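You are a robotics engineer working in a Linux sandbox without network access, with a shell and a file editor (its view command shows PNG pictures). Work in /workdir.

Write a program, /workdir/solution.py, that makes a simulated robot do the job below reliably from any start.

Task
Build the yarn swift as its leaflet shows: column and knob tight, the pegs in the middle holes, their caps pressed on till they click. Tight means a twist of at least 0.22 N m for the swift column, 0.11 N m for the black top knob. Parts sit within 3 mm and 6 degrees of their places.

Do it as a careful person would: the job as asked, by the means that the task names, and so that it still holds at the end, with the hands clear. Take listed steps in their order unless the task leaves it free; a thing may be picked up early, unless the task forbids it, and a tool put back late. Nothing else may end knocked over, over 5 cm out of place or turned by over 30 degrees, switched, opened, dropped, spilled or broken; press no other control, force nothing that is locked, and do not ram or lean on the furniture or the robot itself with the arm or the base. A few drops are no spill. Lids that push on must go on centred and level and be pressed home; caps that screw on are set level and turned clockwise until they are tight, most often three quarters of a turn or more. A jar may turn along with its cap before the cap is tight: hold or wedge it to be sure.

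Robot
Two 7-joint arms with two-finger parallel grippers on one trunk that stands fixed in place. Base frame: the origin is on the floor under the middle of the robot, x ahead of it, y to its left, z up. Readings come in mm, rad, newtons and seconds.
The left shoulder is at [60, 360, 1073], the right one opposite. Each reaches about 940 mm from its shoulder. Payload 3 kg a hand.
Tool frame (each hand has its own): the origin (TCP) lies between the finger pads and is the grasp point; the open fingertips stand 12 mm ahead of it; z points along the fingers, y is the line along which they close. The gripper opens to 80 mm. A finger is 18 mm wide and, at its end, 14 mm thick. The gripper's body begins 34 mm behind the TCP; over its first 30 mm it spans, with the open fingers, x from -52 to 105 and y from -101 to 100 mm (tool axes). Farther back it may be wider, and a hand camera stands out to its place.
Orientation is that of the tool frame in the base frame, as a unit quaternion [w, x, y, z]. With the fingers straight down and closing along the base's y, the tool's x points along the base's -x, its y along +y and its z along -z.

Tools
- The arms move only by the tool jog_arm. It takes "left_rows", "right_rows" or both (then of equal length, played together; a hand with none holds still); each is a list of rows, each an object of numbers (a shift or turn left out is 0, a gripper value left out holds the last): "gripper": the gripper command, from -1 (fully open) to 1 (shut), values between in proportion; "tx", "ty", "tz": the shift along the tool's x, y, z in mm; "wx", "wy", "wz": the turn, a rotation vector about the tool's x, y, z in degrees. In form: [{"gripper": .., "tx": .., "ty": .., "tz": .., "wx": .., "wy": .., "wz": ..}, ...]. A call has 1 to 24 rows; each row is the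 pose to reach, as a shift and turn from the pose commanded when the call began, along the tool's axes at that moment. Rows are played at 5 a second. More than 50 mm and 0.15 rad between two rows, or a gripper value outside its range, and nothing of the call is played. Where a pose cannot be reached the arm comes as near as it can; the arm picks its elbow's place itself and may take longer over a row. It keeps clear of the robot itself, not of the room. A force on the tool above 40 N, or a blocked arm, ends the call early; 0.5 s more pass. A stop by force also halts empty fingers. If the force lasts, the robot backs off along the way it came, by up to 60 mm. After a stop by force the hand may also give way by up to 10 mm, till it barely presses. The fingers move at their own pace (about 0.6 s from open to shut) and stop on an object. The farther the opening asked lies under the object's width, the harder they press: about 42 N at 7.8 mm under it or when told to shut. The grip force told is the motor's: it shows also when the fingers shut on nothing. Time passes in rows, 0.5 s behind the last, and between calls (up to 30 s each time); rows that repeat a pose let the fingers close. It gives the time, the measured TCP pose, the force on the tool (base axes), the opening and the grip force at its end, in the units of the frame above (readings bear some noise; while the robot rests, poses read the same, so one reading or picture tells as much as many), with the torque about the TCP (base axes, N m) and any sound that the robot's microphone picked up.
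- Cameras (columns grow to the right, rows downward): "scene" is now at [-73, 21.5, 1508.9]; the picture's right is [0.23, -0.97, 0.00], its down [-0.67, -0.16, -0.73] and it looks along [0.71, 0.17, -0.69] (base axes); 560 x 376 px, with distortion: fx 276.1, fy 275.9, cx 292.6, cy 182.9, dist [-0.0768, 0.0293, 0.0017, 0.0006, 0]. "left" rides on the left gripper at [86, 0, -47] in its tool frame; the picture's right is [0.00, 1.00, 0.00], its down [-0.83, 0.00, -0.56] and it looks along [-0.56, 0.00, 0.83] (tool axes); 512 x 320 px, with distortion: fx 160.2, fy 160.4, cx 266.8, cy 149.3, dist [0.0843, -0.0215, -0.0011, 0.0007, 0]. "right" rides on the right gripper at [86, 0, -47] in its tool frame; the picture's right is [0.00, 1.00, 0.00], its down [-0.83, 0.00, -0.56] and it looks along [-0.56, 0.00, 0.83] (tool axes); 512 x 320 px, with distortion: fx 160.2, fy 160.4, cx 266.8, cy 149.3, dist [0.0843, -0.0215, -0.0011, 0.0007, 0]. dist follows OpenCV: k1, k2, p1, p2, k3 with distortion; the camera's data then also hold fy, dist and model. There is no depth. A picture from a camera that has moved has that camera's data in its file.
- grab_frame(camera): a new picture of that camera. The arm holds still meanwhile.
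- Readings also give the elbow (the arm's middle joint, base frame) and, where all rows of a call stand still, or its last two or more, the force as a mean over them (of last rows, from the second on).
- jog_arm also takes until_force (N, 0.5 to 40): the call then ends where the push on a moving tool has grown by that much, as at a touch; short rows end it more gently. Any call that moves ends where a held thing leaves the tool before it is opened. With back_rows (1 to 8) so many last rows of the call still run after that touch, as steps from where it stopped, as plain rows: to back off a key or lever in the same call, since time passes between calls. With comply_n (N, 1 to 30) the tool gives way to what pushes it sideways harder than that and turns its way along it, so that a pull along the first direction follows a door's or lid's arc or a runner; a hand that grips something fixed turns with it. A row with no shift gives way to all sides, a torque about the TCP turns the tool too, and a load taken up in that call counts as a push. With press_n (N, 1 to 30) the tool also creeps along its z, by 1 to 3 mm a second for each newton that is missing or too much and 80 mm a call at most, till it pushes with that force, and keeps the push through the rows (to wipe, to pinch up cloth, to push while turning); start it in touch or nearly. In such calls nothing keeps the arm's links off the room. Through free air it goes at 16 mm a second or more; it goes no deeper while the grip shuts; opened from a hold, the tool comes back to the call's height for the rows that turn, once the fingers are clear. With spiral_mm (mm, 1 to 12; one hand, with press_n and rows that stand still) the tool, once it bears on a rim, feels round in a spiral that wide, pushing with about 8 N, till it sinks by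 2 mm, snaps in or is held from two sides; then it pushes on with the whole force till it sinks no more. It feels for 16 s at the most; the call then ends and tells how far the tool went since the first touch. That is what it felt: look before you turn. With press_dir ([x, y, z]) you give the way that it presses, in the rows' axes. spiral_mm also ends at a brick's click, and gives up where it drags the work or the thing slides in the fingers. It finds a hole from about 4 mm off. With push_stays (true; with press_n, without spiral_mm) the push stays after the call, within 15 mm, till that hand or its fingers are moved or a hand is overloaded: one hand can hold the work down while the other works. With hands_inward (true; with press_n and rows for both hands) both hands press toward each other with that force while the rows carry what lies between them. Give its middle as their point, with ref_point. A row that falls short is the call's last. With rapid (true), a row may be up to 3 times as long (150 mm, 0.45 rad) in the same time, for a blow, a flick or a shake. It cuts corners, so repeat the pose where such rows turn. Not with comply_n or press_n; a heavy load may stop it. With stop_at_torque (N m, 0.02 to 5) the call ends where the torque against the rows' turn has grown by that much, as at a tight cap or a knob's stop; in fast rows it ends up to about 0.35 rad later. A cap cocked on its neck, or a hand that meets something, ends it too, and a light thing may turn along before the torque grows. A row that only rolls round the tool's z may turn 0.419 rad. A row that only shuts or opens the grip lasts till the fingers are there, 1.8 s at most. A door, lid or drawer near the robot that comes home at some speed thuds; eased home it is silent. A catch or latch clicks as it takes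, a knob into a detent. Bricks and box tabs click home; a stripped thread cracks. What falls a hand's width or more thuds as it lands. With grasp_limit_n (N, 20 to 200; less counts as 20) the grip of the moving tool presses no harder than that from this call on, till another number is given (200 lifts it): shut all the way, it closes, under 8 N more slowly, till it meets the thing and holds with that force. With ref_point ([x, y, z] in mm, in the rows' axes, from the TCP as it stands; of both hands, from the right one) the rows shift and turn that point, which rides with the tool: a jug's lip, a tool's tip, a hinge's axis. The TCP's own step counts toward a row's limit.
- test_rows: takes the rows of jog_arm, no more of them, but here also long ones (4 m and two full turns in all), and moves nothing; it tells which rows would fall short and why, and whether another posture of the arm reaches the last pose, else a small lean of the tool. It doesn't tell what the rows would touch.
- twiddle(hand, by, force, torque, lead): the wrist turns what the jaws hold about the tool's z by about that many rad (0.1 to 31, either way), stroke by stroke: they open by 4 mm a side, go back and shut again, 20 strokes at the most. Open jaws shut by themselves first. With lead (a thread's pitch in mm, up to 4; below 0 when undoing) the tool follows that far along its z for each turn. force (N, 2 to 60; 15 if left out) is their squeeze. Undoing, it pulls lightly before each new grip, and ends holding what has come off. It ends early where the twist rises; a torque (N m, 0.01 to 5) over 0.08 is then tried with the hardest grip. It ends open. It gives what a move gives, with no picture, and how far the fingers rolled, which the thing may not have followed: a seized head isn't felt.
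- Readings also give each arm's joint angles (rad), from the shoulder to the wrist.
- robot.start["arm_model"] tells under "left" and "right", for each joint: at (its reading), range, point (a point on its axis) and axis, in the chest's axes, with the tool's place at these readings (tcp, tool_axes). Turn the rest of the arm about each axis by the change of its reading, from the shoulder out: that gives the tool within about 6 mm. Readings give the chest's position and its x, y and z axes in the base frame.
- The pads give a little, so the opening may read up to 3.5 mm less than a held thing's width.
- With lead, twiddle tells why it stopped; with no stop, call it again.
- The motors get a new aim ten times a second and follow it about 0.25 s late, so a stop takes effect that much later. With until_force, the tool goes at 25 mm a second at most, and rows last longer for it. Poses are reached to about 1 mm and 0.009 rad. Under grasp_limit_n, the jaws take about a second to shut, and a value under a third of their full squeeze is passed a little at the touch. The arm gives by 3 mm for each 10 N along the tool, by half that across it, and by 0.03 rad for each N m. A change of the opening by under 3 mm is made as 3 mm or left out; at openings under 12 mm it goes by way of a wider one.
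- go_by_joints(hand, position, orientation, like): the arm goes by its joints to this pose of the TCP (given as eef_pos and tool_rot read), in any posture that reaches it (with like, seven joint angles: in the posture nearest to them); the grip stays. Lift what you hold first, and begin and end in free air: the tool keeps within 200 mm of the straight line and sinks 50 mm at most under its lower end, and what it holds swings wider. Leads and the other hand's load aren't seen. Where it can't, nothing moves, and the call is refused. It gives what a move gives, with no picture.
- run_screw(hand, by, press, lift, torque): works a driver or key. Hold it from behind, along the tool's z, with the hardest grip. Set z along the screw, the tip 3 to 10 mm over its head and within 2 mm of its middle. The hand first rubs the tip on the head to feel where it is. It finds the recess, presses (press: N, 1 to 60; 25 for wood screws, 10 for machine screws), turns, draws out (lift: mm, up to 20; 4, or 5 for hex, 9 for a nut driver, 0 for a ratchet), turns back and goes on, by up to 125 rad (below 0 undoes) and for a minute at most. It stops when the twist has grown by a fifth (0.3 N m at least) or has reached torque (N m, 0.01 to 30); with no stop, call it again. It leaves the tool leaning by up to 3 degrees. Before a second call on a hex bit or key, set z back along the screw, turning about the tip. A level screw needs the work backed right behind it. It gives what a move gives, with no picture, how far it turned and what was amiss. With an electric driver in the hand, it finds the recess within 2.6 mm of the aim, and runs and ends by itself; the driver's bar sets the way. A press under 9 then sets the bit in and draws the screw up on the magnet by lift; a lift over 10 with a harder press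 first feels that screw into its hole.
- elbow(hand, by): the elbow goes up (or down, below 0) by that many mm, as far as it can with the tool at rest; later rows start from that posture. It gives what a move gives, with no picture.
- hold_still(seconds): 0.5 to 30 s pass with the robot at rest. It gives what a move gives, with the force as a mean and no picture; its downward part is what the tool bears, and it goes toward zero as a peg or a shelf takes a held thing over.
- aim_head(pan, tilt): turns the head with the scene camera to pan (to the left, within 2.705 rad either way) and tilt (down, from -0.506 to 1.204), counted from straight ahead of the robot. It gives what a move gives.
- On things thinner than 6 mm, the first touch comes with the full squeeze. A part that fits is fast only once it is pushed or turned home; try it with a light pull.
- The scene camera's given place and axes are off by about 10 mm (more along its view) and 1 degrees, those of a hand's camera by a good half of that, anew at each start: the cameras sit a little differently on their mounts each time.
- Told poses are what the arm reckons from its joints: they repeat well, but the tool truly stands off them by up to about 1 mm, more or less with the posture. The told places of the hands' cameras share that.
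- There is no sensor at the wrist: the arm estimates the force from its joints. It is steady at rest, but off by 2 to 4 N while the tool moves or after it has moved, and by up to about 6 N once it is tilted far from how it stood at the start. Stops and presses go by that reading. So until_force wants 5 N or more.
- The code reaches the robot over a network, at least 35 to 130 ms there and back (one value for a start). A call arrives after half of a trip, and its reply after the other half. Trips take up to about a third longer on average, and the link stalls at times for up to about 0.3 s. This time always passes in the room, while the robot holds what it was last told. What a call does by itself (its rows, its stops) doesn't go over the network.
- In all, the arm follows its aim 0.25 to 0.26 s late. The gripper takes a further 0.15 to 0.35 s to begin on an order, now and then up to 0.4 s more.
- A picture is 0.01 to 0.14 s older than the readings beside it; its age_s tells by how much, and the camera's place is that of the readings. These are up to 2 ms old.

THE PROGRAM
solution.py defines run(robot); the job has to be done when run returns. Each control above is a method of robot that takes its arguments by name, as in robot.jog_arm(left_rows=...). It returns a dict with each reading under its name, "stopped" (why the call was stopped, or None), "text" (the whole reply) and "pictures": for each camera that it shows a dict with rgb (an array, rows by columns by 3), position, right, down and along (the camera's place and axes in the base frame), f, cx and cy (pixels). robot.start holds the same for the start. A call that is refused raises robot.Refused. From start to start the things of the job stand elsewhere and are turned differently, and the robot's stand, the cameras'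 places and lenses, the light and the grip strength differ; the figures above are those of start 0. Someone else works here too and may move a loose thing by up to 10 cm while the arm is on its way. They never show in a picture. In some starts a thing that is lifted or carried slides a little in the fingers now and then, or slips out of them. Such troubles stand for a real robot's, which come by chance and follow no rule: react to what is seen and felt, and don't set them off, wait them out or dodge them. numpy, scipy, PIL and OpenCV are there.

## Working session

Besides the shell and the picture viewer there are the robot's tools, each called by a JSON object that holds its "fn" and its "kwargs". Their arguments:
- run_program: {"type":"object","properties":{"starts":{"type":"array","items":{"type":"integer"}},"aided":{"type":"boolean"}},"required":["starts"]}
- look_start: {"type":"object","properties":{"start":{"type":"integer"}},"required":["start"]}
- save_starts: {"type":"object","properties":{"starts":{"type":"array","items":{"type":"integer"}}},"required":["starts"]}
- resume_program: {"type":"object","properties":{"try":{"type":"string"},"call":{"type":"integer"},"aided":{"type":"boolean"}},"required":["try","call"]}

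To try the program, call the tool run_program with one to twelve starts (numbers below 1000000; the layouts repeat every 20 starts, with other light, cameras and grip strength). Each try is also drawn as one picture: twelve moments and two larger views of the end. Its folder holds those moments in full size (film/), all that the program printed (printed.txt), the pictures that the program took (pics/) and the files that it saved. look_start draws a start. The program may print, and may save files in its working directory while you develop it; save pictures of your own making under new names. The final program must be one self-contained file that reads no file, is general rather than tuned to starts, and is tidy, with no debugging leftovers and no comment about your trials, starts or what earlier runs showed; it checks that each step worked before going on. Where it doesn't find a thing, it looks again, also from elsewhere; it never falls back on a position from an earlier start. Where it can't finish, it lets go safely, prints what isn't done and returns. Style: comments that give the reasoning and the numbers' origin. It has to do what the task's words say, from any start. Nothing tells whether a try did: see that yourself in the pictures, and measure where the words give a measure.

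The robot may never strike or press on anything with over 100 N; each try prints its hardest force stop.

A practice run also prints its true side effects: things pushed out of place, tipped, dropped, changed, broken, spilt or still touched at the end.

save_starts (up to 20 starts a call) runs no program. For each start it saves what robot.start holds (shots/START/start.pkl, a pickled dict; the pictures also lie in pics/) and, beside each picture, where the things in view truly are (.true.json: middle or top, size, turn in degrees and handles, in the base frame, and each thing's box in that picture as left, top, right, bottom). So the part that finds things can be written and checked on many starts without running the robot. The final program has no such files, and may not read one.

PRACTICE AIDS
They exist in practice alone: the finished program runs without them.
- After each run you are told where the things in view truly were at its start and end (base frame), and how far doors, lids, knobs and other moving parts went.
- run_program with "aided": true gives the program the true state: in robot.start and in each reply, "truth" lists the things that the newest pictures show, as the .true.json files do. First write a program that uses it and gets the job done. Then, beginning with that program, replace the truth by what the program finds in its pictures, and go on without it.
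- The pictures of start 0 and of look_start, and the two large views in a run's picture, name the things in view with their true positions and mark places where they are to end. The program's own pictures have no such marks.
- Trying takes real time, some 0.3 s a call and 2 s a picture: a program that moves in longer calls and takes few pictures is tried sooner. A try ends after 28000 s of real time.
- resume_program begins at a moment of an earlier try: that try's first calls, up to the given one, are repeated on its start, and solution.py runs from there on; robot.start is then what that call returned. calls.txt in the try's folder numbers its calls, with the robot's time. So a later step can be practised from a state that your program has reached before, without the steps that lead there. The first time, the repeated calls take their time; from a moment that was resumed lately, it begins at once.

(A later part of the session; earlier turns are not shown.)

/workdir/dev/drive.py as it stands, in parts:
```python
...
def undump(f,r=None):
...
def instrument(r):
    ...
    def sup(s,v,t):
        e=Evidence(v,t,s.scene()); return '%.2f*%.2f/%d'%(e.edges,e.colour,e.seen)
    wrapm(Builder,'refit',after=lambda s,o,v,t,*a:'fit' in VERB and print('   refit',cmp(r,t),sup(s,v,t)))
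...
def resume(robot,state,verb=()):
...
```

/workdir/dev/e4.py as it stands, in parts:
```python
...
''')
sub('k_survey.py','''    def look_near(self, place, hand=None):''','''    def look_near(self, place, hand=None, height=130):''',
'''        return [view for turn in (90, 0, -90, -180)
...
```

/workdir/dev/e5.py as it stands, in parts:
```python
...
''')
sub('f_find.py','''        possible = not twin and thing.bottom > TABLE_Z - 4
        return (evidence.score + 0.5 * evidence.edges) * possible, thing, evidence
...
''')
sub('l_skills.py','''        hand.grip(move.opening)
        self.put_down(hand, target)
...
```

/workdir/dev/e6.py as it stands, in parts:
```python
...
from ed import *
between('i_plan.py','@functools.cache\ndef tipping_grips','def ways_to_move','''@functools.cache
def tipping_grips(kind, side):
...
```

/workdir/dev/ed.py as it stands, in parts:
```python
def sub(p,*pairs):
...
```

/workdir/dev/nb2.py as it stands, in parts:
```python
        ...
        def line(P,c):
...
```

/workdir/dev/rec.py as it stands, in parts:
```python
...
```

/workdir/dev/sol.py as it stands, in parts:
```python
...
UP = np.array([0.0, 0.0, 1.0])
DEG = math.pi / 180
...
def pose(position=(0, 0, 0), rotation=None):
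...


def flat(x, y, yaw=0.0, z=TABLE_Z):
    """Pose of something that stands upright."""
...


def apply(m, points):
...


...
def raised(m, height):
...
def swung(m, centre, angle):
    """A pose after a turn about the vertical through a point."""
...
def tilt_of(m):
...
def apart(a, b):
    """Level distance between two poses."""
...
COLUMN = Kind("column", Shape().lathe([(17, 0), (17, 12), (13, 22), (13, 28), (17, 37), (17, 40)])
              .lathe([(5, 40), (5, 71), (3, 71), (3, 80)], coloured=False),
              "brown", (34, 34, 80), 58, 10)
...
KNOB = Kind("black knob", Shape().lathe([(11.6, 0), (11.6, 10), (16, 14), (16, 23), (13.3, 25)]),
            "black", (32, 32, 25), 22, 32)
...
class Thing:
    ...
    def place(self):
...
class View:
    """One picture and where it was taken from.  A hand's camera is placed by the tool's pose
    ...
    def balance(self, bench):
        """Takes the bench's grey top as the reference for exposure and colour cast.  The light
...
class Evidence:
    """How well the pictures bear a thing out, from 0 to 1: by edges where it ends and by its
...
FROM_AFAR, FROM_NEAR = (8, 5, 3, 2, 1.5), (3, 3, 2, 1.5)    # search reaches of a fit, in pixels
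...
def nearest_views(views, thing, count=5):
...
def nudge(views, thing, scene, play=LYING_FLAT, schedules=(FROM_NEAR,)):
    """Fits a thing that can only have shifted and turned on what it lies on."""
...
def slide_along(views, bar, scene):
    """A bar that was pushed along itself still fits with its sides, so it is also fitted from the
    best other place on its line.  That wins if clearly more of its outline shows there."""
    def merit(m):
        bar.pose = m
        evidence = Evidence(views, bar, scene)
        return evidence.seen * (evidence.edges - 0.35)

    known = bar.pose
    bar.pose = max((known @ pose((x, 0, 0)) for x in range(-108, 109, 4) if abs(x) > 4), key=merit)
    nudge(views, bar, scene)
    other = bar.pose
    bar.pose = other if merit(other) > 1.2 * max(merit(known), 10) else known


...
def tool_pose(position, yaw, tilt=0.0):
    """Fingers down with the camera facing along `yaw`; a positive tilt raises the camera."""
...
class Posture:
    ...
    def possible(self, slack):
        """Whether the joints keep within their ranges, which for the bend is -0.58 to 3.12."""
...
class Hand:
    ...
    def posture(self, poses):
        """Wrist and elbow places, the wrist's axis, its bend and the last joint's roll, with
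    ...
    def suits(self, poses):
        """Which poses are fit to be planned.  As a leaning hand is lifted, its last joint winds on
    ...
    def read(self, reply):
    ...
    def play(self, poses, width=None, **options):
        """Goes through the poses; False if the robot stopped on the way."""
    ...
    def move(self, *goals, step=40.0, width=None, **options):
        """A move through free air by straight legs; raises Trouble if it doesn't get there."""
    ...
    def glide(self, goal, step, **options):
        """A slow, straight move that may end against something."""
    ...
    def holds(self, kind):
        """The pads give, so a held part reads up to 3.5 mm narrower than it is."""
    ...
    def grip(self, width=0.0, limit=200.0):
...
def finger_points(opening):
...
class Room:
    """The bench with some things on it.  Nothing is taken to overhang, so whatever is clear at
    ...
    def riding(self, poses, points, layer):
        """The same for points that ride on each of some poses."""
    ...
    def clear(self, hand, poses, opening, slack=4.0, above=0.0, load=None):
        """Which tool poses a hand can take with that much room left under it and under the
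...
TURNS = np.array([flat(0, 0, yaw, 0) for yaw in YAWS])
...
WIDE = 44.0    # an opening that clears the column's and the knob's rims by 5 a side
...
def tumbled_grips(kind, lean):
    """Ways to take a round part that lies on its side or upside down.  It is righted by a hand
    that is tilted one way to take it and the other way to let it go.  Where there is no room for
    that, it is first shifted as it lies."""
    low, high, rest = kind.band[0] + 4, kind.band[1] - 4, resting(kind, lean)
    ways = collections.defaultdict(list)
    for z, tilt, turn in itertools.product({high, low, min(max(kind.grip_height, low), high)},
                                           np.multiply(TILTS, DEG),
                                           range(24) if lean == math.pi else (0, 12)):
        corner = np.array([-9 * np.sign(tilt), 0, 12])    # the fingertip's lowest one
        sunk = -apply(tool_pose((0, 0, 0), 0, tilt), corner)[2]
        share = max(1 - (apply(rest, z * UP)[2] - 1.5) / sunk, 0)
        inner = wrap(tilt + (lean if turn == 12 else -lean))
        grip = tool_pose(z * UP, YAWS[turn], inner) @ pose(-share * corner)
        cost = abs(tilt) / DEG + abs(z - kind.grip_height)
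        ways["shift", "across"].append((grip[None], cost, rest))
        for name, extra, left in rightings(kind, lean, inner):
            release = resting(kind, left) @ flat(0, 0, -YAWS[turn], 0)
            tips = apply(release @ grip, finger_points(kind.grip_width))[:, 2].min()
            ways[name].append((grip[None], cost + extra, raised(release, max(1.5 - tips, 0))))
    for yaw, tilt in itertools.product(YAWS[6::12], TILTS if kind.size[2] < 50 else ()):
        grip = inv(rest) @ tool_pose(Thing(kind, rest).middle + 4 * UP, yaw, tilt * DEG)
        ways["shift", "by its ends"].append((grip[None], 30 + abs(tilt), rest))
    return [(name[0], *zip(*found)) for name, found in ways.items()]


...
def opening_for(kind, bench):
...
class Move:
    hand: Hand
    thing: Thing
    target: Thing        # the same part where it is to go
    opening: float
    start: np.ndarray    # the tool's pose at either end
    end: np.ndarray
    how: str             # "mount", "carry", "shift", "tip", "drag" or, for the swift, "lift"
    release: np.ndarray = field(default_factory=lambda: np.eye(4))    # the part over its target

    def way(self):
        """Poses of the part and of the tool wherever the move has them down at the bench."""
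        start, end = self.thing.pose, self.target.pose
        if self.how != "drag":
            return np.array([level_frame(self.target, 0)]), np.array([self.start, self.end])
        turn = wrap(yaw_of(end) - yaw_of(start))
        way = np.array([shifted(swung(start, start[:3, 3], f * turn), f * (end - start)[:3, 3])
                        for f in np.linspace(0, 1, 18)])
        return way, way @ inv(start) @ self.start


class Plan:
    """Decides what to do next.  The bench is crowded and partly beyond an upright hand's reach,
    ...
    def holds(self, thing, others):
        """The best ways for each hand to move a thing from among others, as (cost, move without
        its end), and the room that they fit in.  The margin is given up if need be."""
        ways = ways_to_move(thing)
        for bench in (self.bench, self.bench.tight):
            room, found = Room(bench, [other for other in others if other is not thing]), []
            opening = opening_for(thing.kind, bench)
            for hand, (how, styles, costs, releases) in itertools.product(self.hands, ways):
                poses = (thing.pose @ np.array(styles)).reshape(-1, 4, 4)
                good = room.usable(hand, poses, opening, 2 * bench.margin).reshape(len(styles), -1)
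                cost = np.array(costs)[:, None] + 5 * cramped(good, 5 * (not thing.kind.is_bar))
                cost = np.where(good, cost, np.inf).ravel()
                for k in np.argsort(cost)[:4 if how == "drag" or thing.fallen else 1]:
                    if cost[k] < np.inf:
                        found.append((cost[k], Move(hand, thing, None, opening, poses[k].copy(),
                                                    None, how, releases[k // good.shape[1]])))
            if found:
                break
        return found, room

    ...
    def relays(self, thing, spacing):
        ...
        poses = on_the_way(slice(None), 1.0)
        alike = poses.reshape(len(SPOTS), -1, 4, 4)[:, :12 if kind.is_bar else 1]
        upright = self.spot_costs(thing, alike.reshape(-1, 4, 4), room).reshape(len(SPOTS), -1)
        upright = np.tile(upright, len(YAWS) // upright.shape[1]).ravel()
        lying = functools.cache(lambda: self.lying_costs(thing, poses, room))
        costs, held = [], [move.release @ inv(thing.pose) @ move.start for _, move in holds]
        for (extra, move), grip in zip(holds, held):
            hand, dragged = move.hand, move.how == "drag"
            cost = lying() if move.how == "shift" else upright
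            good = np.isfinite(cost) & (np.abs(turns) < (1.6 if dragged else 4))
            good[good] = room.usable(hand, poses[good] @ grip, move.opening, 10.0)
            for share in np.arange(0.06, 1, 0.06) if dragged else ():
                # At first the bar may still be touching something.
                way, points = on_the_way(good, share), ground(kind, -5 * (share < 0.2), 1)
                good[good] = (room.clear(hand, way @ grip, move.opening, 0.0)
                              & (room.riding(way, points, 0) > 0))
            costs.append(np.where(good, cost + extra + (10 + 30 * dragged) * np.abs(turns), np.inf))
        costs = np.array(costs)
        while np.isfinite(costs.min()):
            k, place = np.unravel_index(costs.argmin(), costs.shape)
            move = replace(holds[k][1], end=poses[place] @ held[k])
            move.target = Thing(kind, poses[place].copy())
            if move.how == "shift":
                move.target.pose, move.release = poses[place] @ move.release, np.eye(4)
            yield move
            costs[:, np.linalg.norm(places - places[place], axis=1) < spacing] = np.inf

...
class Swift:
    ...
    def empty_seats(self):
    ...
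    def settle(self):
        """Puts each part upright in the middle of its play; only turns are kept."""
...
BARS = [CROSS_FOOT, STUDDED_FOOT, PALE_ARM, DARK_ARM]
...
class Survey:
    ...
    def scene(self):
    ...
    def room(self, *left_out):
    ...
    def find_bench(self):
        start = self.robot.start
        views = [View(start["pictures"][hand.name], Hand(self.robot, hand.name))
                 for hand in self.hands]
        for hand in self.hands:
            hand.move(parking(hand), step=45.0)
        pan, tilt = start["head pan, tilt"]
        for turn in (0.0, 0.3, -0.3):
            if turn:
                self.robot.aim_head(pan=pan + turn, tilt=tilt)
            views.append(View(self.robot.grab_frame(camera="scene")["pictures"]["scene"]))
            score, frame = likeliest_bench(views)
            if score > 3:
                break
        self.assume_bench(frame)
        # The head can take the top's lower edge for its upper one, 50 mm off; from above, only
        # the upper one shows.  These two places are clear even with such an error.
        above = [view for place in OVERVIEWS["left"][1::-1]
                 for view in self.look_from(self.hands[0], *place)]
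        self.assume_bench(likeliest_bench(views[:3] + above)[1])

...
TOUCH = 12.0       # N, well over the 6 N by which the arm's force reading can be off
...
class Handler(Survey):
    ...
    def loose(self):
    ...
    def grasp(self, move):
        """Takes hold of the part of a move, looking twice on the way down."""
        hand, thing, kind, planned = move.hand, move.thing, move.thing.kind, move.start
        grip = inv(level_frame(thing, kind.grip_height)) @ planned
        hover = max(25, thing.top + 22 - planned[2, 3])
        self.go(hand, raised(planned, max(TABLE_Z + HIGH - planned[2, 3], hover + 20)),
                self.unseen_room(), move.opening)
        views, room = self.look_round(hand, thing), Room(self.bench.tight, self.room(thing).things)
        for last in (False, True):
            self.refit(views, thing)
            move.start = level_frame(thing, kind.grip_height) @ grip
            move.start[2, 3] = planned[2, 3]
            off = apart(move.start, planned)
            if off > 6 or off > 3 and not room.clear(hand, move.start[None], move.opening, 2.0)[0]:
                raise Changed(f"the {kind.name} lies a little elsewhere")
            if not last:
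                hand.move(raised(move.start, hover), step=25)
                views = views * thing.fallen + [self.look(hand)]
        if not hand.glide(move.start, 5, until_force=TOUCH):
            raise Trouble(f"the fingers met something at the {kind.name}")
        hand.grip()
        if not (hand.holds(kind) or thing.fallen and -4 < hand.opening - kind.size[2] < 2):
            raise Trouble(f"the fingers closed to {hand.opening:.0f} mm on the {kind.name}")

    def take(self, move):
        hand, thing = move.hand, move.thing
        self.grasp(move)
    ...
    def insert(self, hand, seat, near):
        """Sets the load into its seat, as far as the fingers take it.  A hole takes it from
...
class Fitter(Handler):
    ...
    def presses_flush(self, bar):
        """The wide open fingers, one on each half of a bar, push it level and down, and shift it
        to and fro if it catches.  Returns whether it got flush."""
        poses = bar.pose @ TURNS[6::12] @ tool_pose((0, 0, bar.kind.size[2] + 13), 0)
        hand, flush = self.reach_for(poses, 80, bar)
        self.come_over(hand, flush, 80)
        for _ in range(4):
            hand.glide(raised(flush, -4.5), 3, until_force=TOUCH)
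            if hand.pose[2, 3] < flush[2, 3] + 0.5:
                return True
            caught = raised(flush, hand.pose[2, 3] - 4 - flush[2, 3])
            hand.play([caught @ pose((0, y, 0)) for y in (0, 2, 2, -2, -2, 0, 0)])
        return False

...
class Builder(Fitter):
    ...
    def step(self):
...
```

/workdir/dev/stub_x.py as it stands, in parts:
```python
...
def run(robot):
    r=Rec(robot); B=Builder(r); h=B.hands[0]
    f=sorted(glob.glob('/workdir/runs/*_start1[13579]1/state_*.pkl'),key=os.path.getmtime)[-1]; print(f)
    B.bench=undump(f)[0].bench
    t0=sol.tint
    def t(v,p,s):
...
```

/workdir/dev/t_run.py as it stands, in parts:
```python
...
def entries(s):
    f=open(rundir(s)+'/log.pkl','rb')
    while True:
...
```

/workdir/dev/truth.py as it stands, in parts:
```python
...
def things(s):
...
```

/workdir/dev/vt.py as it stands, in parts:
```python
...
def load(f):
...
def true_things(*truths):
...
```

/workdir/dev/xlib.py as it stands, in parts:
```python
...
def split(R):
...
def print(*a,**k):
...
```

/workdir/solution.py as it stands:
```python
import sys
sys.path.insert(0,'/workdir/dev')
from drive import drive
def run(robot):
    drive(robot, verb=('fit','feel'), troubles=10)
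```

```bash
cd /workdir; cat src/b_parts.py | sed -n 60,186p
```

```text
        steps = np.roll(corners, -1, 0) - corners
        normals = np.cross(unit(steps), -y)
        for k, corner in enumerate(corners):
            if np.dot(steps[k], normals[k - 1]) < 0:
                self.edges(corner + np.outer(spaced(width, 4) - side, y), y, normals[k - 1],
                           normals[k])
            line = corner + np.outer(spaced(np.linalg.norm(steps[k]), 6), unit(steps[k]))
            for sign in (1, -1):
                self.edges(line + sign * side * y, unit(steps[k]), sign * y, normals[k])
        return self

    def holes(self, radius, height, *places):
        out = np.array([heading(a) for a in np.arange(12) * math.pi / 6])
        for x in places:
            self.edges((x, 0, height) + radius * out, np.cross(UP, out), UP if height else -UP,
                       -out, marked=True)
        return self

    def rim(self, *corners):
        """Adds the edges of a level top, clockwise from corner to corner."""
        corners = np.insert(np.array(corners, float), 2, 0, axis=1)
        for corner, step in zip(corners, np.diff(corners, axis=0)):
            line = corner + np.outer(spaced(np.linalg.norm(step), 8), unit(step))
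            self.edges(line, unit(step), UP, np.cross(UP, unit(step)), marked=True)
        return self


def spaced(length, step):
    count = max(1, round(length / step))
    return (np.arange(count) + 0.5) * length / count


@dataclass(eq=False)
class Kind:
    name: str
    shape: Shape
    colour: str
    size: tuple          # length, width, height
    grip_height: float   # of the TCP over the part's bottom
    grip_width: float

    @property
    def is_bar(self):
        return self.size[0] > 100

    @property
    def band(self):
        """From which height to which the fingers close on a round part."""
        return next((low[2], high[2]) for low, high, _ in self.shape.solids
                    if abs(high[0] - low[0] - self.grip_width) < 0.5)


# Sizes were measured in calibrated close pictures.  The fingertips stand 12 ahead of the TCP,
# so a grip height of 12.7 takes a flat part with the tips just off the table.  The bars that
# lap over another one are held high, since the tips come down on that other bar.
HOLE_PLACES = [side * x for x in (85, 115, 145) for side in (1, -1)]
PEG_CIRCLE, RACK_PITCH = 115.0, 42.0
RACK_HOLES = RACK_PITCH * np.array([-1.5, -0.5, 0.5, 1.5])
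STUDDED_FOOT = Kind("studded foot", Shape().bar(240, 36, 22, 37, bottom=2)
                    .lathe([(4, 12), (4, 34)], coloured=False), "orange", (240, 36, 22), 15, 36)
CROSS_FOOT = Kind("cross foot", Shape().bar(240, 36, 22, -37, bottom=2).holes(4.5, 22, 0),
                  "orange", (240, 36, 22), 25, 36)
COLUMN = Kind("column", Shape().lathe([(17, 0), (17, 12), (13, 22), (13, 28), (17, 37), (17, 40)])
              .lathe([(5, 40), (5, 71), (3, 71), (3, 80)], coloured=False),
              "brown", (34, 34, 80), 58, 10)
RING = Kind("white ring", Shape().lathe([(16, 0), (16, 6)]).holes(5.4, 6, 0),
            "white", (32, 32, 6), 12.7, 32)
PALE_ARM = Kind("pale arm", Shape().bar(320, 26, 20, 26.8).holes(4.4, 20, *HOLE_PLACES)
                .holes(5.4, 10, 0), "pale", (320, 26, 20), 12.7, 26)
DARK_ARM = Kind("dark arm", Shape().bar(320, 26, 20, -26.8).holes(4.4, 20, *HOLE_PLACES)
                .holes(5.4, 20, 0), "brown", (320, 26, 20), 22, 26)
WASHER = Kind("brass washer", Shape().lathe([(12, 0), (12, 4)]).holes(5.4, 4, 0),
              "brass", (24, 24, 4), 12.5, 24)
KNOB = Kind("black knob", Shape().lathe([(11.6, 0), (11.6, 10), (16, 14), (16, 23), (13.3, 25)]),
            "black", (32, 32, 25), 22, 32)
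PEG = Kind("peg", Shape().lathe([(4, 0), (4, 11.8), (7.1, 11.8), (7.1, 72.7), (4, 72.7), (4, 80)]),
           "pale", (14, 14, 80), 57, 14)
CAP = Kind("green cap", Shape().lathe([(11.4, 0), (12, 3), (12, 12), (10.2, 16), (7.9, 18)])
           .holes(4.1, 0, 0), "green", (24, 24, 18), 13, 24)
RACK = Kind("peg rack", Shape().bar(168, 30, 18), "orange", (168, 30, 18), 0, 0)
LEAFLET = Kind("leaflet", Shape().bar(4, 422, 308), None, (4, 422, 308), 0, 0)
BENCH = Kind("bench", Shape().rim((450, 0), (0, 0), (0, TABLE_WIDTH), (450, TABLE_WIDTH)),
             None, (TABLE_DEPTH, TABLE_WIDTH, 0), 0, 0)


@dataclass(eq=False)
class Thing:
    kind: Kind
    pose: np.ndarray
    present: bool = True    # False for a seat that is still empty

    @property
    def place(self):
        return self.pose[:3, 3]

    @property
    def middle(self):
        return apply(self.pose, (0, 0, self.kind.size[2] / 2))

    @property
    def top(self):
        return apply(self.pose, self.kind.shape.points)[:, 2].max()

    @property
    def bottom(self):
        return apply(self.pose, self.kind.shape.points)[:, 2].min()

    @property
    def racked(self):
        return self.kind is PEG and 3 < self.place[2] - TABLE_Z < 9 and tilt_of(self.pose) < 0.3

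    @property
    def fallen(self):
        """Whether a loose part lies otherwise than upright on the bench or in the rack."""
        return bool(not self.racked
                    and (tilt_of(self.pose) > 2 * DEG or self.place[2] > TABLE_Z + 2))


@functools.cache
def ground(kind, margin, height=0.0, step=10.0):
    """Points all over a part's underside, widened by a margin and raised to a height."""
    length, width, _ = kind.size
    x, y = (np.linspace(-s / 2, s / 2, math.ceil(s / step) + 1) for s in (length, width))
    points = box_points(x, y, [0])
    if not kind.is_bar:
        points *= (width / 2 / np.maximum(np.linalg.norm(points, axis=1), width / 2))[:, None]
    return points * (1 + 2 * margin / np.array([length, width, 1])) + height * UP
```

```bash
cd /tmp; cat > /tmp/a.py <<'EOF'
import sys,glob; sys.path.insert(0,'/workdir/dev')
from drive import *
import builtins; print=builtins.print
for f in ('trouble_514','state_505','state_529'):
    B,n=undump('/workdir/runs/067_start234/%s.pkl'%f)
    part=B.swift.part(KNOB); print(f,part.place,B.busy and B.busy.name)
    for hand in B.hands:
        poses = flat(*part.place[:2], 0, part.place[2]) @ TURNS @ tool_pose((0, 0, 22), 0)
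        poses = poses[np.argsort(-hand.side * hand.posture(poses).roll)]
        print(hand.name,''.join('#' if g else '.' for g in B.room(part).clear(hand, poses, WIDE)),hand.posture(poses).slack.min())
        for t in B.things:
            if t is not part:
                g=Room(B.bench,[t]).clear(hand,poses,WIDE)
                if (g!=Room(B.bench,[]).clear(hand,poses,WIDE)).any(): print('   ',t.kind.name,''.join('#' if x else '.' for x in g),t.place,t.top,tilt_of(t.pose)/DEG)
EOF
python3 /tmp/a.py
```

```text
trouble_514 [701.16 125.18 842.5 ] right
left ..####################.. 124.58648740094361
right ........................ 3.3520517224565083
state_505 [700.08 123.15 843.25] right
left ..####################.. 124.90617831124848
right ..####################.. 5.441005065097102
state_529 [701.49 125.45 842.82] left
left ..####################.. 124.37715856195803
right ........................ 2.9297064582420944
```

```bash
cd /tmp; cat > /tmp/s.py <<'EOF'
import sys,glob; sys.path.insert(0,'/workdir/dev')
from drive import *
import builtins; print=builtins.print
for R in sorted(glob.glob('/workdir/runs/067_start*')+glob.glob('/workdir/runs/053_start*')):
    try:
        f=sorted(glob.glob(R+'/state_*.pkl'),key=lambda s:int(s.split('_')[-1][:-4]))[1]
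        B,n=undump(f); F=open(R+'/log.pkl','rb')
    except Exception as e: print(R,repr(e)[:60]); continue
    V=[]; T=[]
    while True:
        k,c,d,last=pickle.load(F)
        if k>n: break
        T.append(d.get('truth'))
        if c!='scene':
            h=[h for h in B.hands if h.name==c][0]; h.read(last); V.append(View(d['pictures'][c],h).balance(B.bench))
    V=V[2:]; TT=true_things(*T); out=[]; t0=time.time()
    for bar in B.things[:4]:
        t=[t for t in TT if t.kind is bar.kind][0]; a=apart(t.pose,bar.pose)
        slide_along(nearest_views(V,bar),bar,B.scene()); out.append('%.1f>%.1f'%(a,apart(t.pose,bar.pose)))
    print(R[-10:],out,'%.0fs'%(time.time()-t0))
EOF
OMP_NUM_THREADS=1 timeout 550 python3 /tmp/s.py
```

```text
3_start204 ['0.4>0.4', '1.0>1.0', '1.8>1.8', '1.3>1.3'] 3s
3_start205 ['0.8>0.8', '0.9>0.9', '0.7>0.7', '1.2>1.2'] 3s
3_start206 ['0.4>0.4', '0.8>0.8', '1.4>1.4', '0.9>0.9'] 3s
3_start207 ['0.6>0.6', '1.0>1.0', '1.1>1.1', '0.7>0.7'] 3s
3_start208 ['0.6>0.6', '0.2>0.2', '0.2>0.2', '1.1>1.1'] 3s
3_start209 ['1.0>1.0', '0.3>0.3', '0.7>0.7', '0.9>0.9'] 3s
3_start210 ['0.3>0.3', '0.7>30.0', '0.7>0.7', '0.1>0.1'] 3s
3_start211 ['0.6>0.6', '1.5>1.5', '1.2>1.2', '1.0>1.0'] 3s
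3_start212 ['0.4>0.4', '0.4>0.4', '1.5>1.5', '0.1>0.1'] 3s
3_start213 ['1.5>1.5', '1.6>1.6', '1.6>1.6', '0.6>0.6'] 3s
3_start214 ['1.2>1.2', '1.2>1.2', '1.1>1.1', '0.2>0.2'] 3s
3_start215 ['0.7>0.7', '0.8>0.8', '1.1>1.1', '0.8>0.8'] 3s
_start1008 ['0.6>0.6', '0.4>0.4', '0.5>0.5', '22.7>1.0'] 3s
_start1009 ['0.9>0.9', '0.3>0.3', '1.1>1.1', '0.9>0.9'] 3s
_start1011 ['1.4>1.4', '1.4>1.4', '0.3>0.3', '0.7>0.7'] 3s
7_start228 ['0.3>0.3', '0.9>0.9', '0.3>0.3', '0.6>0.6'] 3s
7_start232 ['0.8>0.8', '0.3>0.3', '0.3>0.3', '8.2>0.3'] 3s
7_start233 ['0.5>0.5', '0.8>0.8', '1.2>1.2', '1.5>1.5'] 3s
7_start234 ['0.6>0.6', '0.6>0.6', '0.2>0.2', '18.6>0.4'] 3s
7_start235 ['0.2>0.2', '0.9>0.9', '1.6>1.6', '0.5>0.5'] 3s
7_start236 ['1.4>1.4', '0.3>0.3', '1.8>1.8', '1.1>1.1'] 3s
7_start237 ['0.5>0.5', '1.0>1.0', '1.8>1.8', '0.9>0.9'] 3s
7_start238 ['0.4>0.4', '0.3>0.3', '0.7>0.7', '0.9>0.9'] 3s
7_start239 ['0.3>0.3', '0.6>29.1', '0.4>0.4', '8.3>1.3'] 3s
```

```bash
cd /tmp; cat > /tmp/s.py <<'EOF'
import sys,glob; sys.path.insert(0,'/workdir/dev')
from drive import *
import builtins; print=builtins.print
for R in sorted(glob.glob('/workdir/runs/067_start*')+glob.glob('/workdir/runs/053_start*')+glob.glob('/workdir/runs/040_start*')):
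    try:
        f=sorted(glob.glob(R+'/state_*.pkl'),key=lambda s:int(s.split('_')[-1][:-4]))[1]
        B,n=undump(f); F=open(R+'/log.pkl','rb')
    except Exception as e: print(R,repr(e)[:60]); continue
    V=[]; T=[]
    while True:
        k,c,d,last=pickle.load(F)
        if k>n: break
        T.append(d.get('truth'))
        if c!='scene':
            h=[h for h in B.hands if h.name==c][0]; h.read(last); V.append(View(d['pictures'][c],h).balance(B.bench))
    V=V[2:]; TT=true_things(*T)
    for bar in B.things[:4]:
      for cnt in (5,20):
        t=[t for t in TT if t.kind is bar.kind][0]; a=apart(t.pose,bar.pose); k=bar.pose
        N=nearest_views(V,bar,cnt); e0=Evidence(N,bar,B.scene())
        slide_along(N,bar,B.scene()); e=Evidence(N,bar,B.scene()); b=apart(t.pose,bar.pose); bar.pose=k
        if a>3 or b>3: print(R[-10:],cnt,bar.kind.name,'%.1f>%.1f'%(a,b),*['%.2f*%.2f/%d'%(x.edges,x.colour,x.seen) for x in (e0,e)])
EOF
OMP_NUM_THREADS=1 timeout 570 python3 /tmp/s.py
```

```text
0_start193 5 studded foot 1.4>8.5 0.39*0.79/536 0.48*0.76/516
0_start193 5 pale arm 2.1>29.8 0.34*0.71/445 0.40*0.67/429
0_start193 20 pale arm 2.1>29.8 0.39*0.74/520 0.40*0.69/500
0_start193 5 dark arm 2.6>7.7 0.34*0.68/311 0.42*0.66/314
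0_start195 20 pale arm 0.9>29.8 0.39*0.78/785 0.46*0.77/759
0_start195 5 dark arm 1.3>8.4 0.38*0.64/356 0.48*0.60/352
0_start200 5 pale arm 0.5>29.9 0.34*0.87/496 0.43*0.89/470
0_start200 5 dark arm 0.2>31.7 0.31*0.74/435 0.41*0.70/428
0_start200 20 dark arm 0.2>31.5 0.40*0.71/621 0.42*0.66/617
3_start210 5 dark arm 0.7>30.0 0.43*0.69/403 0.53*0.73/403
3_start210 20 dark arm 0.7>29.9 0.47*0.71/550 0.51*0.69/570
_start1008 5 pale arm 22.7>1.0 0.34*0.83/515 0.65*0.89/537
_start1008 20 pale arm 22.7>1.0 0.35*0.83/758 0.65*0.89/797
7_start232 5 pale arm 8.2>0.3 0.43*0.87/526 0.74*0.92/526
7_start232 20 pale arm 8.2>0.4 0.45*0.85/715 0.75*0.91/714
7_start234 5 dark arm 18.6>0.4 0.39*0.81/376 0.77*0.84/394
7_start234 20 dark arm 18.6>0.4 0.41*0.80/520 0.78*0.84/553
7_start239 5 dark arm 0.6>29.1 0.43*0.77/328 0.56*0.75/302
7_start239 20 dark arm 0.6>29.0 0.49*0.79/438 0.54*0.76/398
7_start239 5 pale arm 8.3>1.3 0.29*0.86/463 0.75*0.91/471
7_start239 20 pale arm 8.3>1.2 0.33*0.85/686 0.69*0.89/698
```

```bash
cd /tmp; sed -i 's/for cnt in (5,20):/for cnt in (5,):/; s/N=nearest_views(V,bar,cnt); e0=/N=nearest_views(V,bar,cnt); ee=Evidence(N,bar,B.scene()); y0=wrap(yaw_of(bar.pose)-yaw_of(t.pose),math.pi)\/DEG; nudge(N,bar,B.scene(),schedules=(FROM_NEAR,FROM_AFAR)); e0=/; s/if a>3 or b>3: print(R\[-10:\],cnt,/if a>3 or b>3 or ee.edges<0.5: print(R[-10:],"y%.1f"%y0,/; s/for x in (e0,e)/for x in (ee,e0,e)/' /tmp/s.py; OMP_NUM_THREADS=1 timeout 570 python3 /tmp/s.py
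```

```text
0_start193 y0.1 studded foot 1.4>0.2 0.39*0.79/536 0.67*0.83/536 0.67*0.83/536
0_start193 y-0.2 pale arm 2.1>0.2 0.34*0.71/445 0.61*0.74/441 0.61*0.74/441
0_start193 y-0.1 dark arm 2.6>0.3 0.34*0.68/311 0.68*0.73/309 0.68*0.73/309
0_start195 y-0.4 pale arm 0.9>1.1 0.30*0.81/597 0.74*0.86/590 0.74*0.86/590
0_start195 y0.2 dark arm 1.3>1.3 0.38*0.64/356 0.74*0.68/350 0.74*0.68/350
0_start200 y0.5 pale arm 0.5>1.6 0.34*0.87/496 0.67*0.90/494 0.67*0.90/494
0_start200 y0.3 dark arm 0.2>2.2 0.31*0.74/435 0.61*0.77/435 0.61*0.77/435
0_start200 y-0.4 studded foot 0.4>1.7 0.42*0.69/506 0.60*0.68/509 0.60*0.68/509
3_start210 y-0.2 dark arm 0.7>1.6 0.43*0.69/403 0.76*0.79/405 0.76*0.79/405
3_start210 y-0.4 pale arm 0.7>1.6 0.43*0.78/495 0.68*0.82/500 0.68*0.82/500
_start1008 y0.3 pale arm 22.7>1.0 0.34*0.83/515 0.33*0.83/514 0.65*0.89/537
7_start232 y-0.3 pale arm 8.2>0.3 0.43*0.87/526 0.74*0.92/526 0.74*0.92/526
7_start234 y0.3 dark arm 18.6>0.4 0.39*0.81/376 0.43*0.80/374 0.77*0.84/394
7_start237 y0.3 studded foot 0.9>0.5 0.47*0.75/524 0.61*0.78/532 0.61*0.78/532
7_start239 y0.3 dark arm 0.6>2.5 0.43*0.77/328 0.76*0.80/333 0.76*0.80/333
7_start239 y0.1 pale arm 8.3>1.3 0.29*0.86/463 0.75*0.91/471 0.75*0.91/471
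```

```bash
cd /workdir; ls -t dev/*.py | head -40 | xargs -n1 basename | tr '\n' ' '; echo; grep -n "def swung" -A5 src/a_head.py
```

```text
sol.py drive.py stub_x.py t_cap.py pm.py stub_knob.py t_th.py stub_nat.py tip2.py e7.py t_ft.py e6.py tiptest.py t_tip.py e5.py e4.py t_sl.py e3.py t_sl2.py e2.py e1.py t_mr.py t_x.py t_mv.py t_s3.py t_s2.py mk_sv.py t_bf.py stub_drops.py t_noway.py party.py t_cov.py t_held.py t_h6.py t_h3f.py t_h5.py t_h4.py t_h3.py t_h2.py mk_held.py 
95:def swung(m, centre, angle):
96-    """A pose after a turn about the vertical through a point."""
97-    return pose(centre, rot(UP * angle)) @ pose(-centre) @ m
98-
99-
100-def yaw_of(m):
```

```bash
cd /workdir
cp -r src dev/src_067; cat dev/t_cov.py; cat dev/cv.sh
```

```text
# offline: can the planner finish after a part has dropped at a random place?
from t_run import *
import re
def cases():
    for d in sorted(glob.glob('/workdir/runs/038_start*')):
        for l in open(d+'/out.txt'):
            m=re.match(r'#(\d+) t=\d+ (l|r) (mount|carry) (.*) t-?\d+ (-?\d+),(-?\d+)>(-?\d+),(-?\d+)',l)
            if m and os.path.exists(f'{d}/state_{m[1]}.pkl'): yield d,int(m[1]),m[4],np.array([int(x) for x in m.groups()[4:]]).reshape(2,2)
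def make(seed,kinds):
    rng=np.random.default_rng(seed); C=[c for c in cases() if c[2].split()[-1] in kinds]
    d,n,name,ab=C[rng.integers(len(C))]; B=undump(f'{d}/state_{n}.pkl')[0]; B.swift.settle(); fr=B.bench.frame
    t=min((t for t in B.loose() if t.kind.name==name),key=lambda t:math.dist(apply(inv(fr),t.place)[:2],ab[0])); k=t.kind
    B.things.remove(t); room=Room(B.bench.tight,[x for x in B.things if x.place[2]<TABLE_Z+30])
    while 1:
        D=np.linalg.norm(ab[1]-ab[0])+1; p=ab[0]+(ab[1]-ab[0])*min(rng.uniform(0,200)/D,1)+rng.normal(0,35,2)
        lean=rng.choice({PEG:[90],CAP:[0,90,180],KNOB:[0,90,180],COLUMN:[0,90,90]}.get(k,[0]))*DEG
        m=fr@flat(*p,rng.uniform(0,6.28),0)@resting(k,lean); P=apply(m,k.shape.points[::7]); P[:,2]=TABLE_Z+1
        if room.riding(np.eye(4)[None],P,0)[0]>0 and on_bench(B.bench,np.eye(4)[None],P)[0] and p[0]<365: break
    t=Thing(k,m); B.things.append(t); loose=B.loose()
    return B,t,Plan(B.bench,B.hands,[x for x in B.things if x not in loose],loose,B.swift.empty_seats()),'%s/%d %s l%d @%d,%d r%d'%(d[-3:],n,name[-6:],lean/DEG,*p,apart(m,B.swift.foot.pose))
def play(B,plan):
    out=[]
    while plan.loose and len(out)<45:
        m=plan.next_move() or plan.lift()
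        if m is None: return False,out,plan
        if m.how=='lift':
            s=pose((m.end-m.start)[:3,3]); mv=lambda T:[t if t.kind is RACK else Thing(t.kind,s@t.pose,t.present) for t in T]
            plan=Plan(plan.bench,plan.hands,mv(plan.fixed),plan.loose,mv(plan.seats)); out.append('LIFT%d'%np.linalg.norm(s[:3,3])); continue
        out.append('.' if m.how=='mount' else m.how[0].upper() if m.thing.fallen else m.how[0]); plan=plan.after(m)
    return not plan.loose,out,plan
if __name__=='__main__':
    for seed in range(int(sys.argv[1]),int(sys.argv[2])):
        B,t,plan,name=make(seed,sys.argv[3].split(',')); t0=time.time(); ok,out,plan=play(B,plan)
        print(seed,'ok  ' if ok else 'FAIL',name,''.join(out),'%.0fs'%(time.time()-t0),flush=True)
        if not ok:
            import t_plan
            im=t_plan.picture(B.bench,[x for x in plan.fixed+plan.loose if tilt_of(x.pose)<.7],None,k=.5); P=lambda p:tuple(((np.array([695,510])-apply(inv(B.bench.frame),p)[[1,0]])*.5).astype(int).tolist())
            for x in plan.loose:
                if tilt_of(x.pose)>.7: cv2.line(im,P(x.place),P(apply(x.pose,(0,0,x.kind.size[2]))),(255,0,255),int(x.kind.size[0]/2)); cv2.circle(im,P(x.place),2,(0,0,0),-1)
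            cv2.putText(im,'%d %s'%(seed,t.kind.name),(5,20),0,.6,(255,255,0),2); cv2.imwrite(f'/workdir/view/c{seed:04d}.png',im[...,::-1])
cat /tmp/a.txt /tmp/b.txt | sed 's/\.\.*/./g' | awk '$2=="ok"{printf "%s:%s ",$1,$(NF-1); next}{printf "\n%s\n",$0}' | cut -c1-1500; echo
```

```bash
cd /workdir; cat > /tmp/e.py <<'EOF'
import sys; sys.path.insert(0,'/workdir/dev')
from ed import *
sub('m_build.py',
'''            if hand.pose[2, 3] < flush[2, 3] + 0.5:
''','''            if hand.pose[2, 3] < flush[2, 3] + 1.5:    # the told height can be 1 off
''')
sub('k_survey.py',
'''        for hand in self.hands:
            own =''','''        for bar in (thing for thing in self.things if thing.kind in BARS):
            near = nearest_views(views, bar)
            nudge(near, bar, self.scene(), schedules=(FROM_NEAR, FROM_AFAR))
            slide_along(near, bar, self.scene())
        for hand in self.hands:
            own =''')
sub('f_find.py',
'''    """A bar that was pushed along itself still fits with its sides, so it is also fitted from the
    best other place on its line.  That wins if clearly more of its outline shows there."""''',
'''    """A bar that lies farther along itself still fits with its sides, so it is also fitted from
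    the best other place on its line.  That wins if clearly more of its outline shows there."""''')
sub('l_skills.py',
'''        hand.grip()
        if not (hand.holds(kind) or''','''        hand.grip()
        if hand.stopped:    # a stop by force halts the fingers, so they start anew, a little higher
            hand.grip(move.opening)
            hand.glide(raised(move.start, 1), 2, until_force=TOUCH)
            hand.grip()
        if not (hand.holds(kind) or''')
sub('i_plan.py',
'''        ways["shift", "across"].append((grip[None], cost, rest))
''','''        ways["shift", "across"].append((grip[None], cost, rest))
        # Near the wall the palm may only fit askew; the shutting fingers then turn the part.
        for askew in (-20 * DEG, 20 * DEG) if z == high and kind.size[2] > 50 else ():
            turned = inv(rest) @ swung(rest @ grip, apply(rest, z * UP), askew)
            ways["shift", "across"].append((turned[None], cost + 60, rest))
''')
EOF
python3 /tmp/e.py; bash dev/build.sh; awk 'length>100' dev/sol.py; cat > /tmp/a.py <<'EOF'
import sys,glob; sys.path.insert(0,'/workdir/dev')
from t_cov import *
import builtins; print=builtins.print
for f in ('state_82','state_284'):
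    B,n=undump('/workdir/runs/067_start228/%s.pkl'%f); B.swift.settle(); loose=B.loose()
    t=[x for x in loose if x.kind is COLUMN][0]; print(apply(inv(B.bench.frame),t.middle),(inv(B.bench.frame)@t.pose)[:3,2])
    plan=Plan(B.bench,B.hands,[x for x in B.things if x not in loose],loose,B.swift.empty_seats())
    H,_=plan.holds(t,plan.fixed+plan.loose)
    for c,m in H: print(c,m.how,m.hand.name,m.opening,tilt_of(m.start)/DEG,(inv(t.pose)@m.start)[:3,3])
    print(play(B,plan)[:2])
EOF
cd /tmp; OMP_NUM_THREADS=1 python3 /tmp/a.py
```

```text
[433.02  42.18  16.86] [ 0.83 -0.56  0.  ]
(False, ['d', 'c', 'c', 'c', 'c', 'd', 'c', '.', '.', 'c', 'd'])
[431.9   41.77  17.1 ] [ 0.83 -0.56  0.  ]
(False, [])
```

```bash
cd /tmp; cat > /tmp/a.py <<'EOF'
import sys,glob; sys.path.insert(0,'/workdir/dev')
from t_cov import *
import builtins; print=builtins.print
B,n=undump('/workdir/runs/067_start228/state_82.pkl'); B.swift.settle(); loose=B.loose()
t=[x for x in loose if x.kind is COLUMN][0]; hand=B.hands[1]
room=Room(B.bench.tight,[x for x in B.things if x is not t]); print(COLUMN.band)
for z in (20,44,58,67):
  for askew in (0,20,35,-20,-35):
    row=''
    for turn in (0,math.pi):
      for tilt in sorted(TILTS):
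        p=apply(t.pose,(0,0,z)); yaw=math.atan2(t.pose[1,2],t.pose[0,2])+turn+askew*DEG
        m=tool_pose(p,yaw,tilt*DEG)[None]; a=hand.posture(m)
        row+= 'r' if not a.possible(4)[0] else 'f' if room.riding(m,finger_points(24 if z>40 else 50),0)[0]<0 else 'b' if room.riding(m,BODY_POINTS,1)[0]<5 else 'w' if not room.clear(hand,m,24)[0] else '#' if hand.suits(m)[0] else 's'
      row+=' '
    print(z,'%4d'%askew,row)
print(sorted(TILTS))
EOF
OMP_NUM_THREADS=1 python3 /tmp/a.py
```

```text
(np.float64(40.0), np.float64(71.0))
20    0 rrrrrbbbbbbbbbbb bbbbbbbbbbbbbbbb 
20   20 rrrbbbbbbbbbbbbb bbbbbbbbbbbbbbbb 
20   35 rrrbbbbbbbbbbbbb bbbbbbbbbbbbbbrr 
20  -20 rrrrrrrbbbbbbbbb bbbbbbbbbbbbbbbb 
20  -35 rrrrrrrrbbbbbbbb bbbbbbbbbbbbbbbb 
44    0 rrrrrbbbbbbbbbbb bbbbbbbbbbbbbbbb 
44   20 rrrbbbbbbbbbbbbb bbbbbbbbbbbbbbbb 
44   35 rrrbbbbbbbbbbbbb bbbbbbbbbbbbbbrr 
44  -20 rrrrrrrbbbbbbbbb bbbbbbbbbbbbbbbb 
44  -35 rrrrrrrrbbbbbbbb bbbbbbbbbbbbbbbb 
58    0 rrrrrbbbbbbbbbbb bbbbbbbbbbbbbbbb 
58   20 rrrbbbbbbbbbbbbb bbbbbbbbbbbbbbbb 
58   35 rrrb####bbbbbbbb bbbbbbbbbbbbbrrr 
58  -20 rrrrrrrbbbbbbbbb bbbbbbbbbbbbbbbb 
58  -35 rrrrrrrrbbbbbbbb bbbbbbbbbbbbbbbb 
67    0 rrrrrbbbbbbbbbbb bbbbbbbbbbbbbbbb 
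67   20 rrrbbbbbbbbbbbbb bbbbbbbbbbbbbbbb 
67   35 rrrb##bbbbbbbbbb bbbbbbbbbbbbbrrr 
67  -20 rrrrrrrbbbbbbbbb bbbbbbbbbbbbbbbb 
67  -35 rrrrrrrrbbbbbbbb bbbbbbbbbbbbbbbb 
[-43, -37, -30, -23, -18, -13, -8, 0, 10, 18, 25, 31, 37, 43, 47, 51]
```

```bash
cd /workdir; cat > /tmp/e.py <<'EOF'
import sys; sys.path.insert(0,'/workdir/dev')
from ed import *
sub('i_plan.py',
'''        # Near the wall the palm may only fit askew; the shutting fingers then turn the part.
        for askew in (-20 * DEG, 20 * DEG) if z == high and kind.size[2] > 50 else ():
            turned = inv(rest) @ swung(rest @ grip, apply(rest, z * UP), askew)
            ways["shift", "across"].append((turned[None], cost + 60, rest))
''','''        # Near the wall the palm may only fit askew; the shutting fingers then swivel the part.
        for askew in (-35, -20, 20, 35) if z == kind.grip_height > 50 else ():
            turned = inv(rest) @ swung(rest @ grip, apply(rest, z * UP), askew * DEG)
            ways["swivel",].append((turned[None], 150 + cost + 2 * abs(askew), rest))
''',
'''    how: str             # "mount", "carry", "shift", "tip", "drag" or, for the swift, "lift"
''','''    how: str             # "mount", "carry", "shift", "swivel", "tip", "drag" or "lift"
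''',
'''            opening = opening_for(thing.kind, bench)
            for hand, (how, styles, costs, releases) in itertools.product(self.hands, ways):
''','''            for hand, (how, styles, costs, releases) in itertools.product(self.hands, ways):
                opening = opening_for(thing.kind, bench) + 12 * (how == "swivel")
''',
'''lying() if move.how == "shift" else upright''','''lying() if move.how in ("shift", "swivel") else upright''',
'''            if move.how == "shift":
''','''            if move.how in ("shift", "swivel"):
''')
EOF
python3 /tmp/e.py; bash dev/build.sh; awk 'length>100' dev/sol.py; cat > /tmp/a.py <<'EOF'
import sys,glob; sys.path.insert(0,'/workdir/dev')
from t_cov import *
import builtins; print=builtins.print
for f in ('state_82','state_284'):
    B,n=undump('/workdir/runs/067_start228/%s.pkl'%f); B.swift.settle(); loose=B.loose()
    t=[x for x in loose if x.kind is COLUMN][0]; print(apply(inv(B.bench.frame),t.middle),(inv(B.bench.frame)@t.pose)[:3,2])
    plan=Plan(B.bench,B.hands,[x for x in B.things if x not in loose],loose,B.swift.empty_seats())
    H,_=plan.holds(t,plan.fixed+plan.loose)
    for c,m in H: print(c,m.how,m.hand.name,m.opening,tilt_of(m.start)/DEG,(inv(t.pose)@m.start)[:3,3])
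    print(play(B,plan)[:2])
EOF
cd /tmp; OMP_NUM_THREADS=1 python3 /tmp/a.py
```

```text
[433.02  42.18  16.86] [ 0.83 -0.56  0.  ]
220.0 swivel right 30.0 180.0 [ 0.  0. 58.]
228.0 swivel right 30.0 172.0 [ 0.  0. 58.]
233.0 swivel right 30.0 167.00000000000003 [ 0.  0. 58.]
238.0 swivel right 30.0 162.0 [ 0.  0. 58.]
(True, ['d', 'c', 'c', 'c', 'c', 'S', 'C', 'c', 'd', 'c', '.', '.', '.', '.', '.', 'd', '.', '.', '.', '.', '.', '.', '.', '.', '.', '.', '.'])
[431.9   41.77  17.1 ] [ 0.83 -0.56  0.  ]
220.0 swivel right 30.0 180.0 [ 0.  0. 58.]
228.0 swivel right 30.0 172.0 [ 0.  0. 58.]
233.0 swivel right 30.0 167.00000000000003 [ 0.  0. 58.]
238.0 swivel right 30.0 162.0 [ 0.  0. 58.]
(False, [])
```

```bash
cd /workdir; cat > dev/stub_x.py <<'EOF'
import sys
sys.path.insert(0,'/workdir/dev')
from drive import *
def run(robot):
    r,B=resume(robot,'/workdir/runs/067_start228/state_82.pkl',('fit','feel'))
    for k in range(12):
        try: B.step()
        except Trouble as t: B.unsure=True
        if any(t.kind is COLUMN and not t.fallen for t in B.things): break
EOF
cp dev/stub_x.py solution.py
```

```text
(no output)
```

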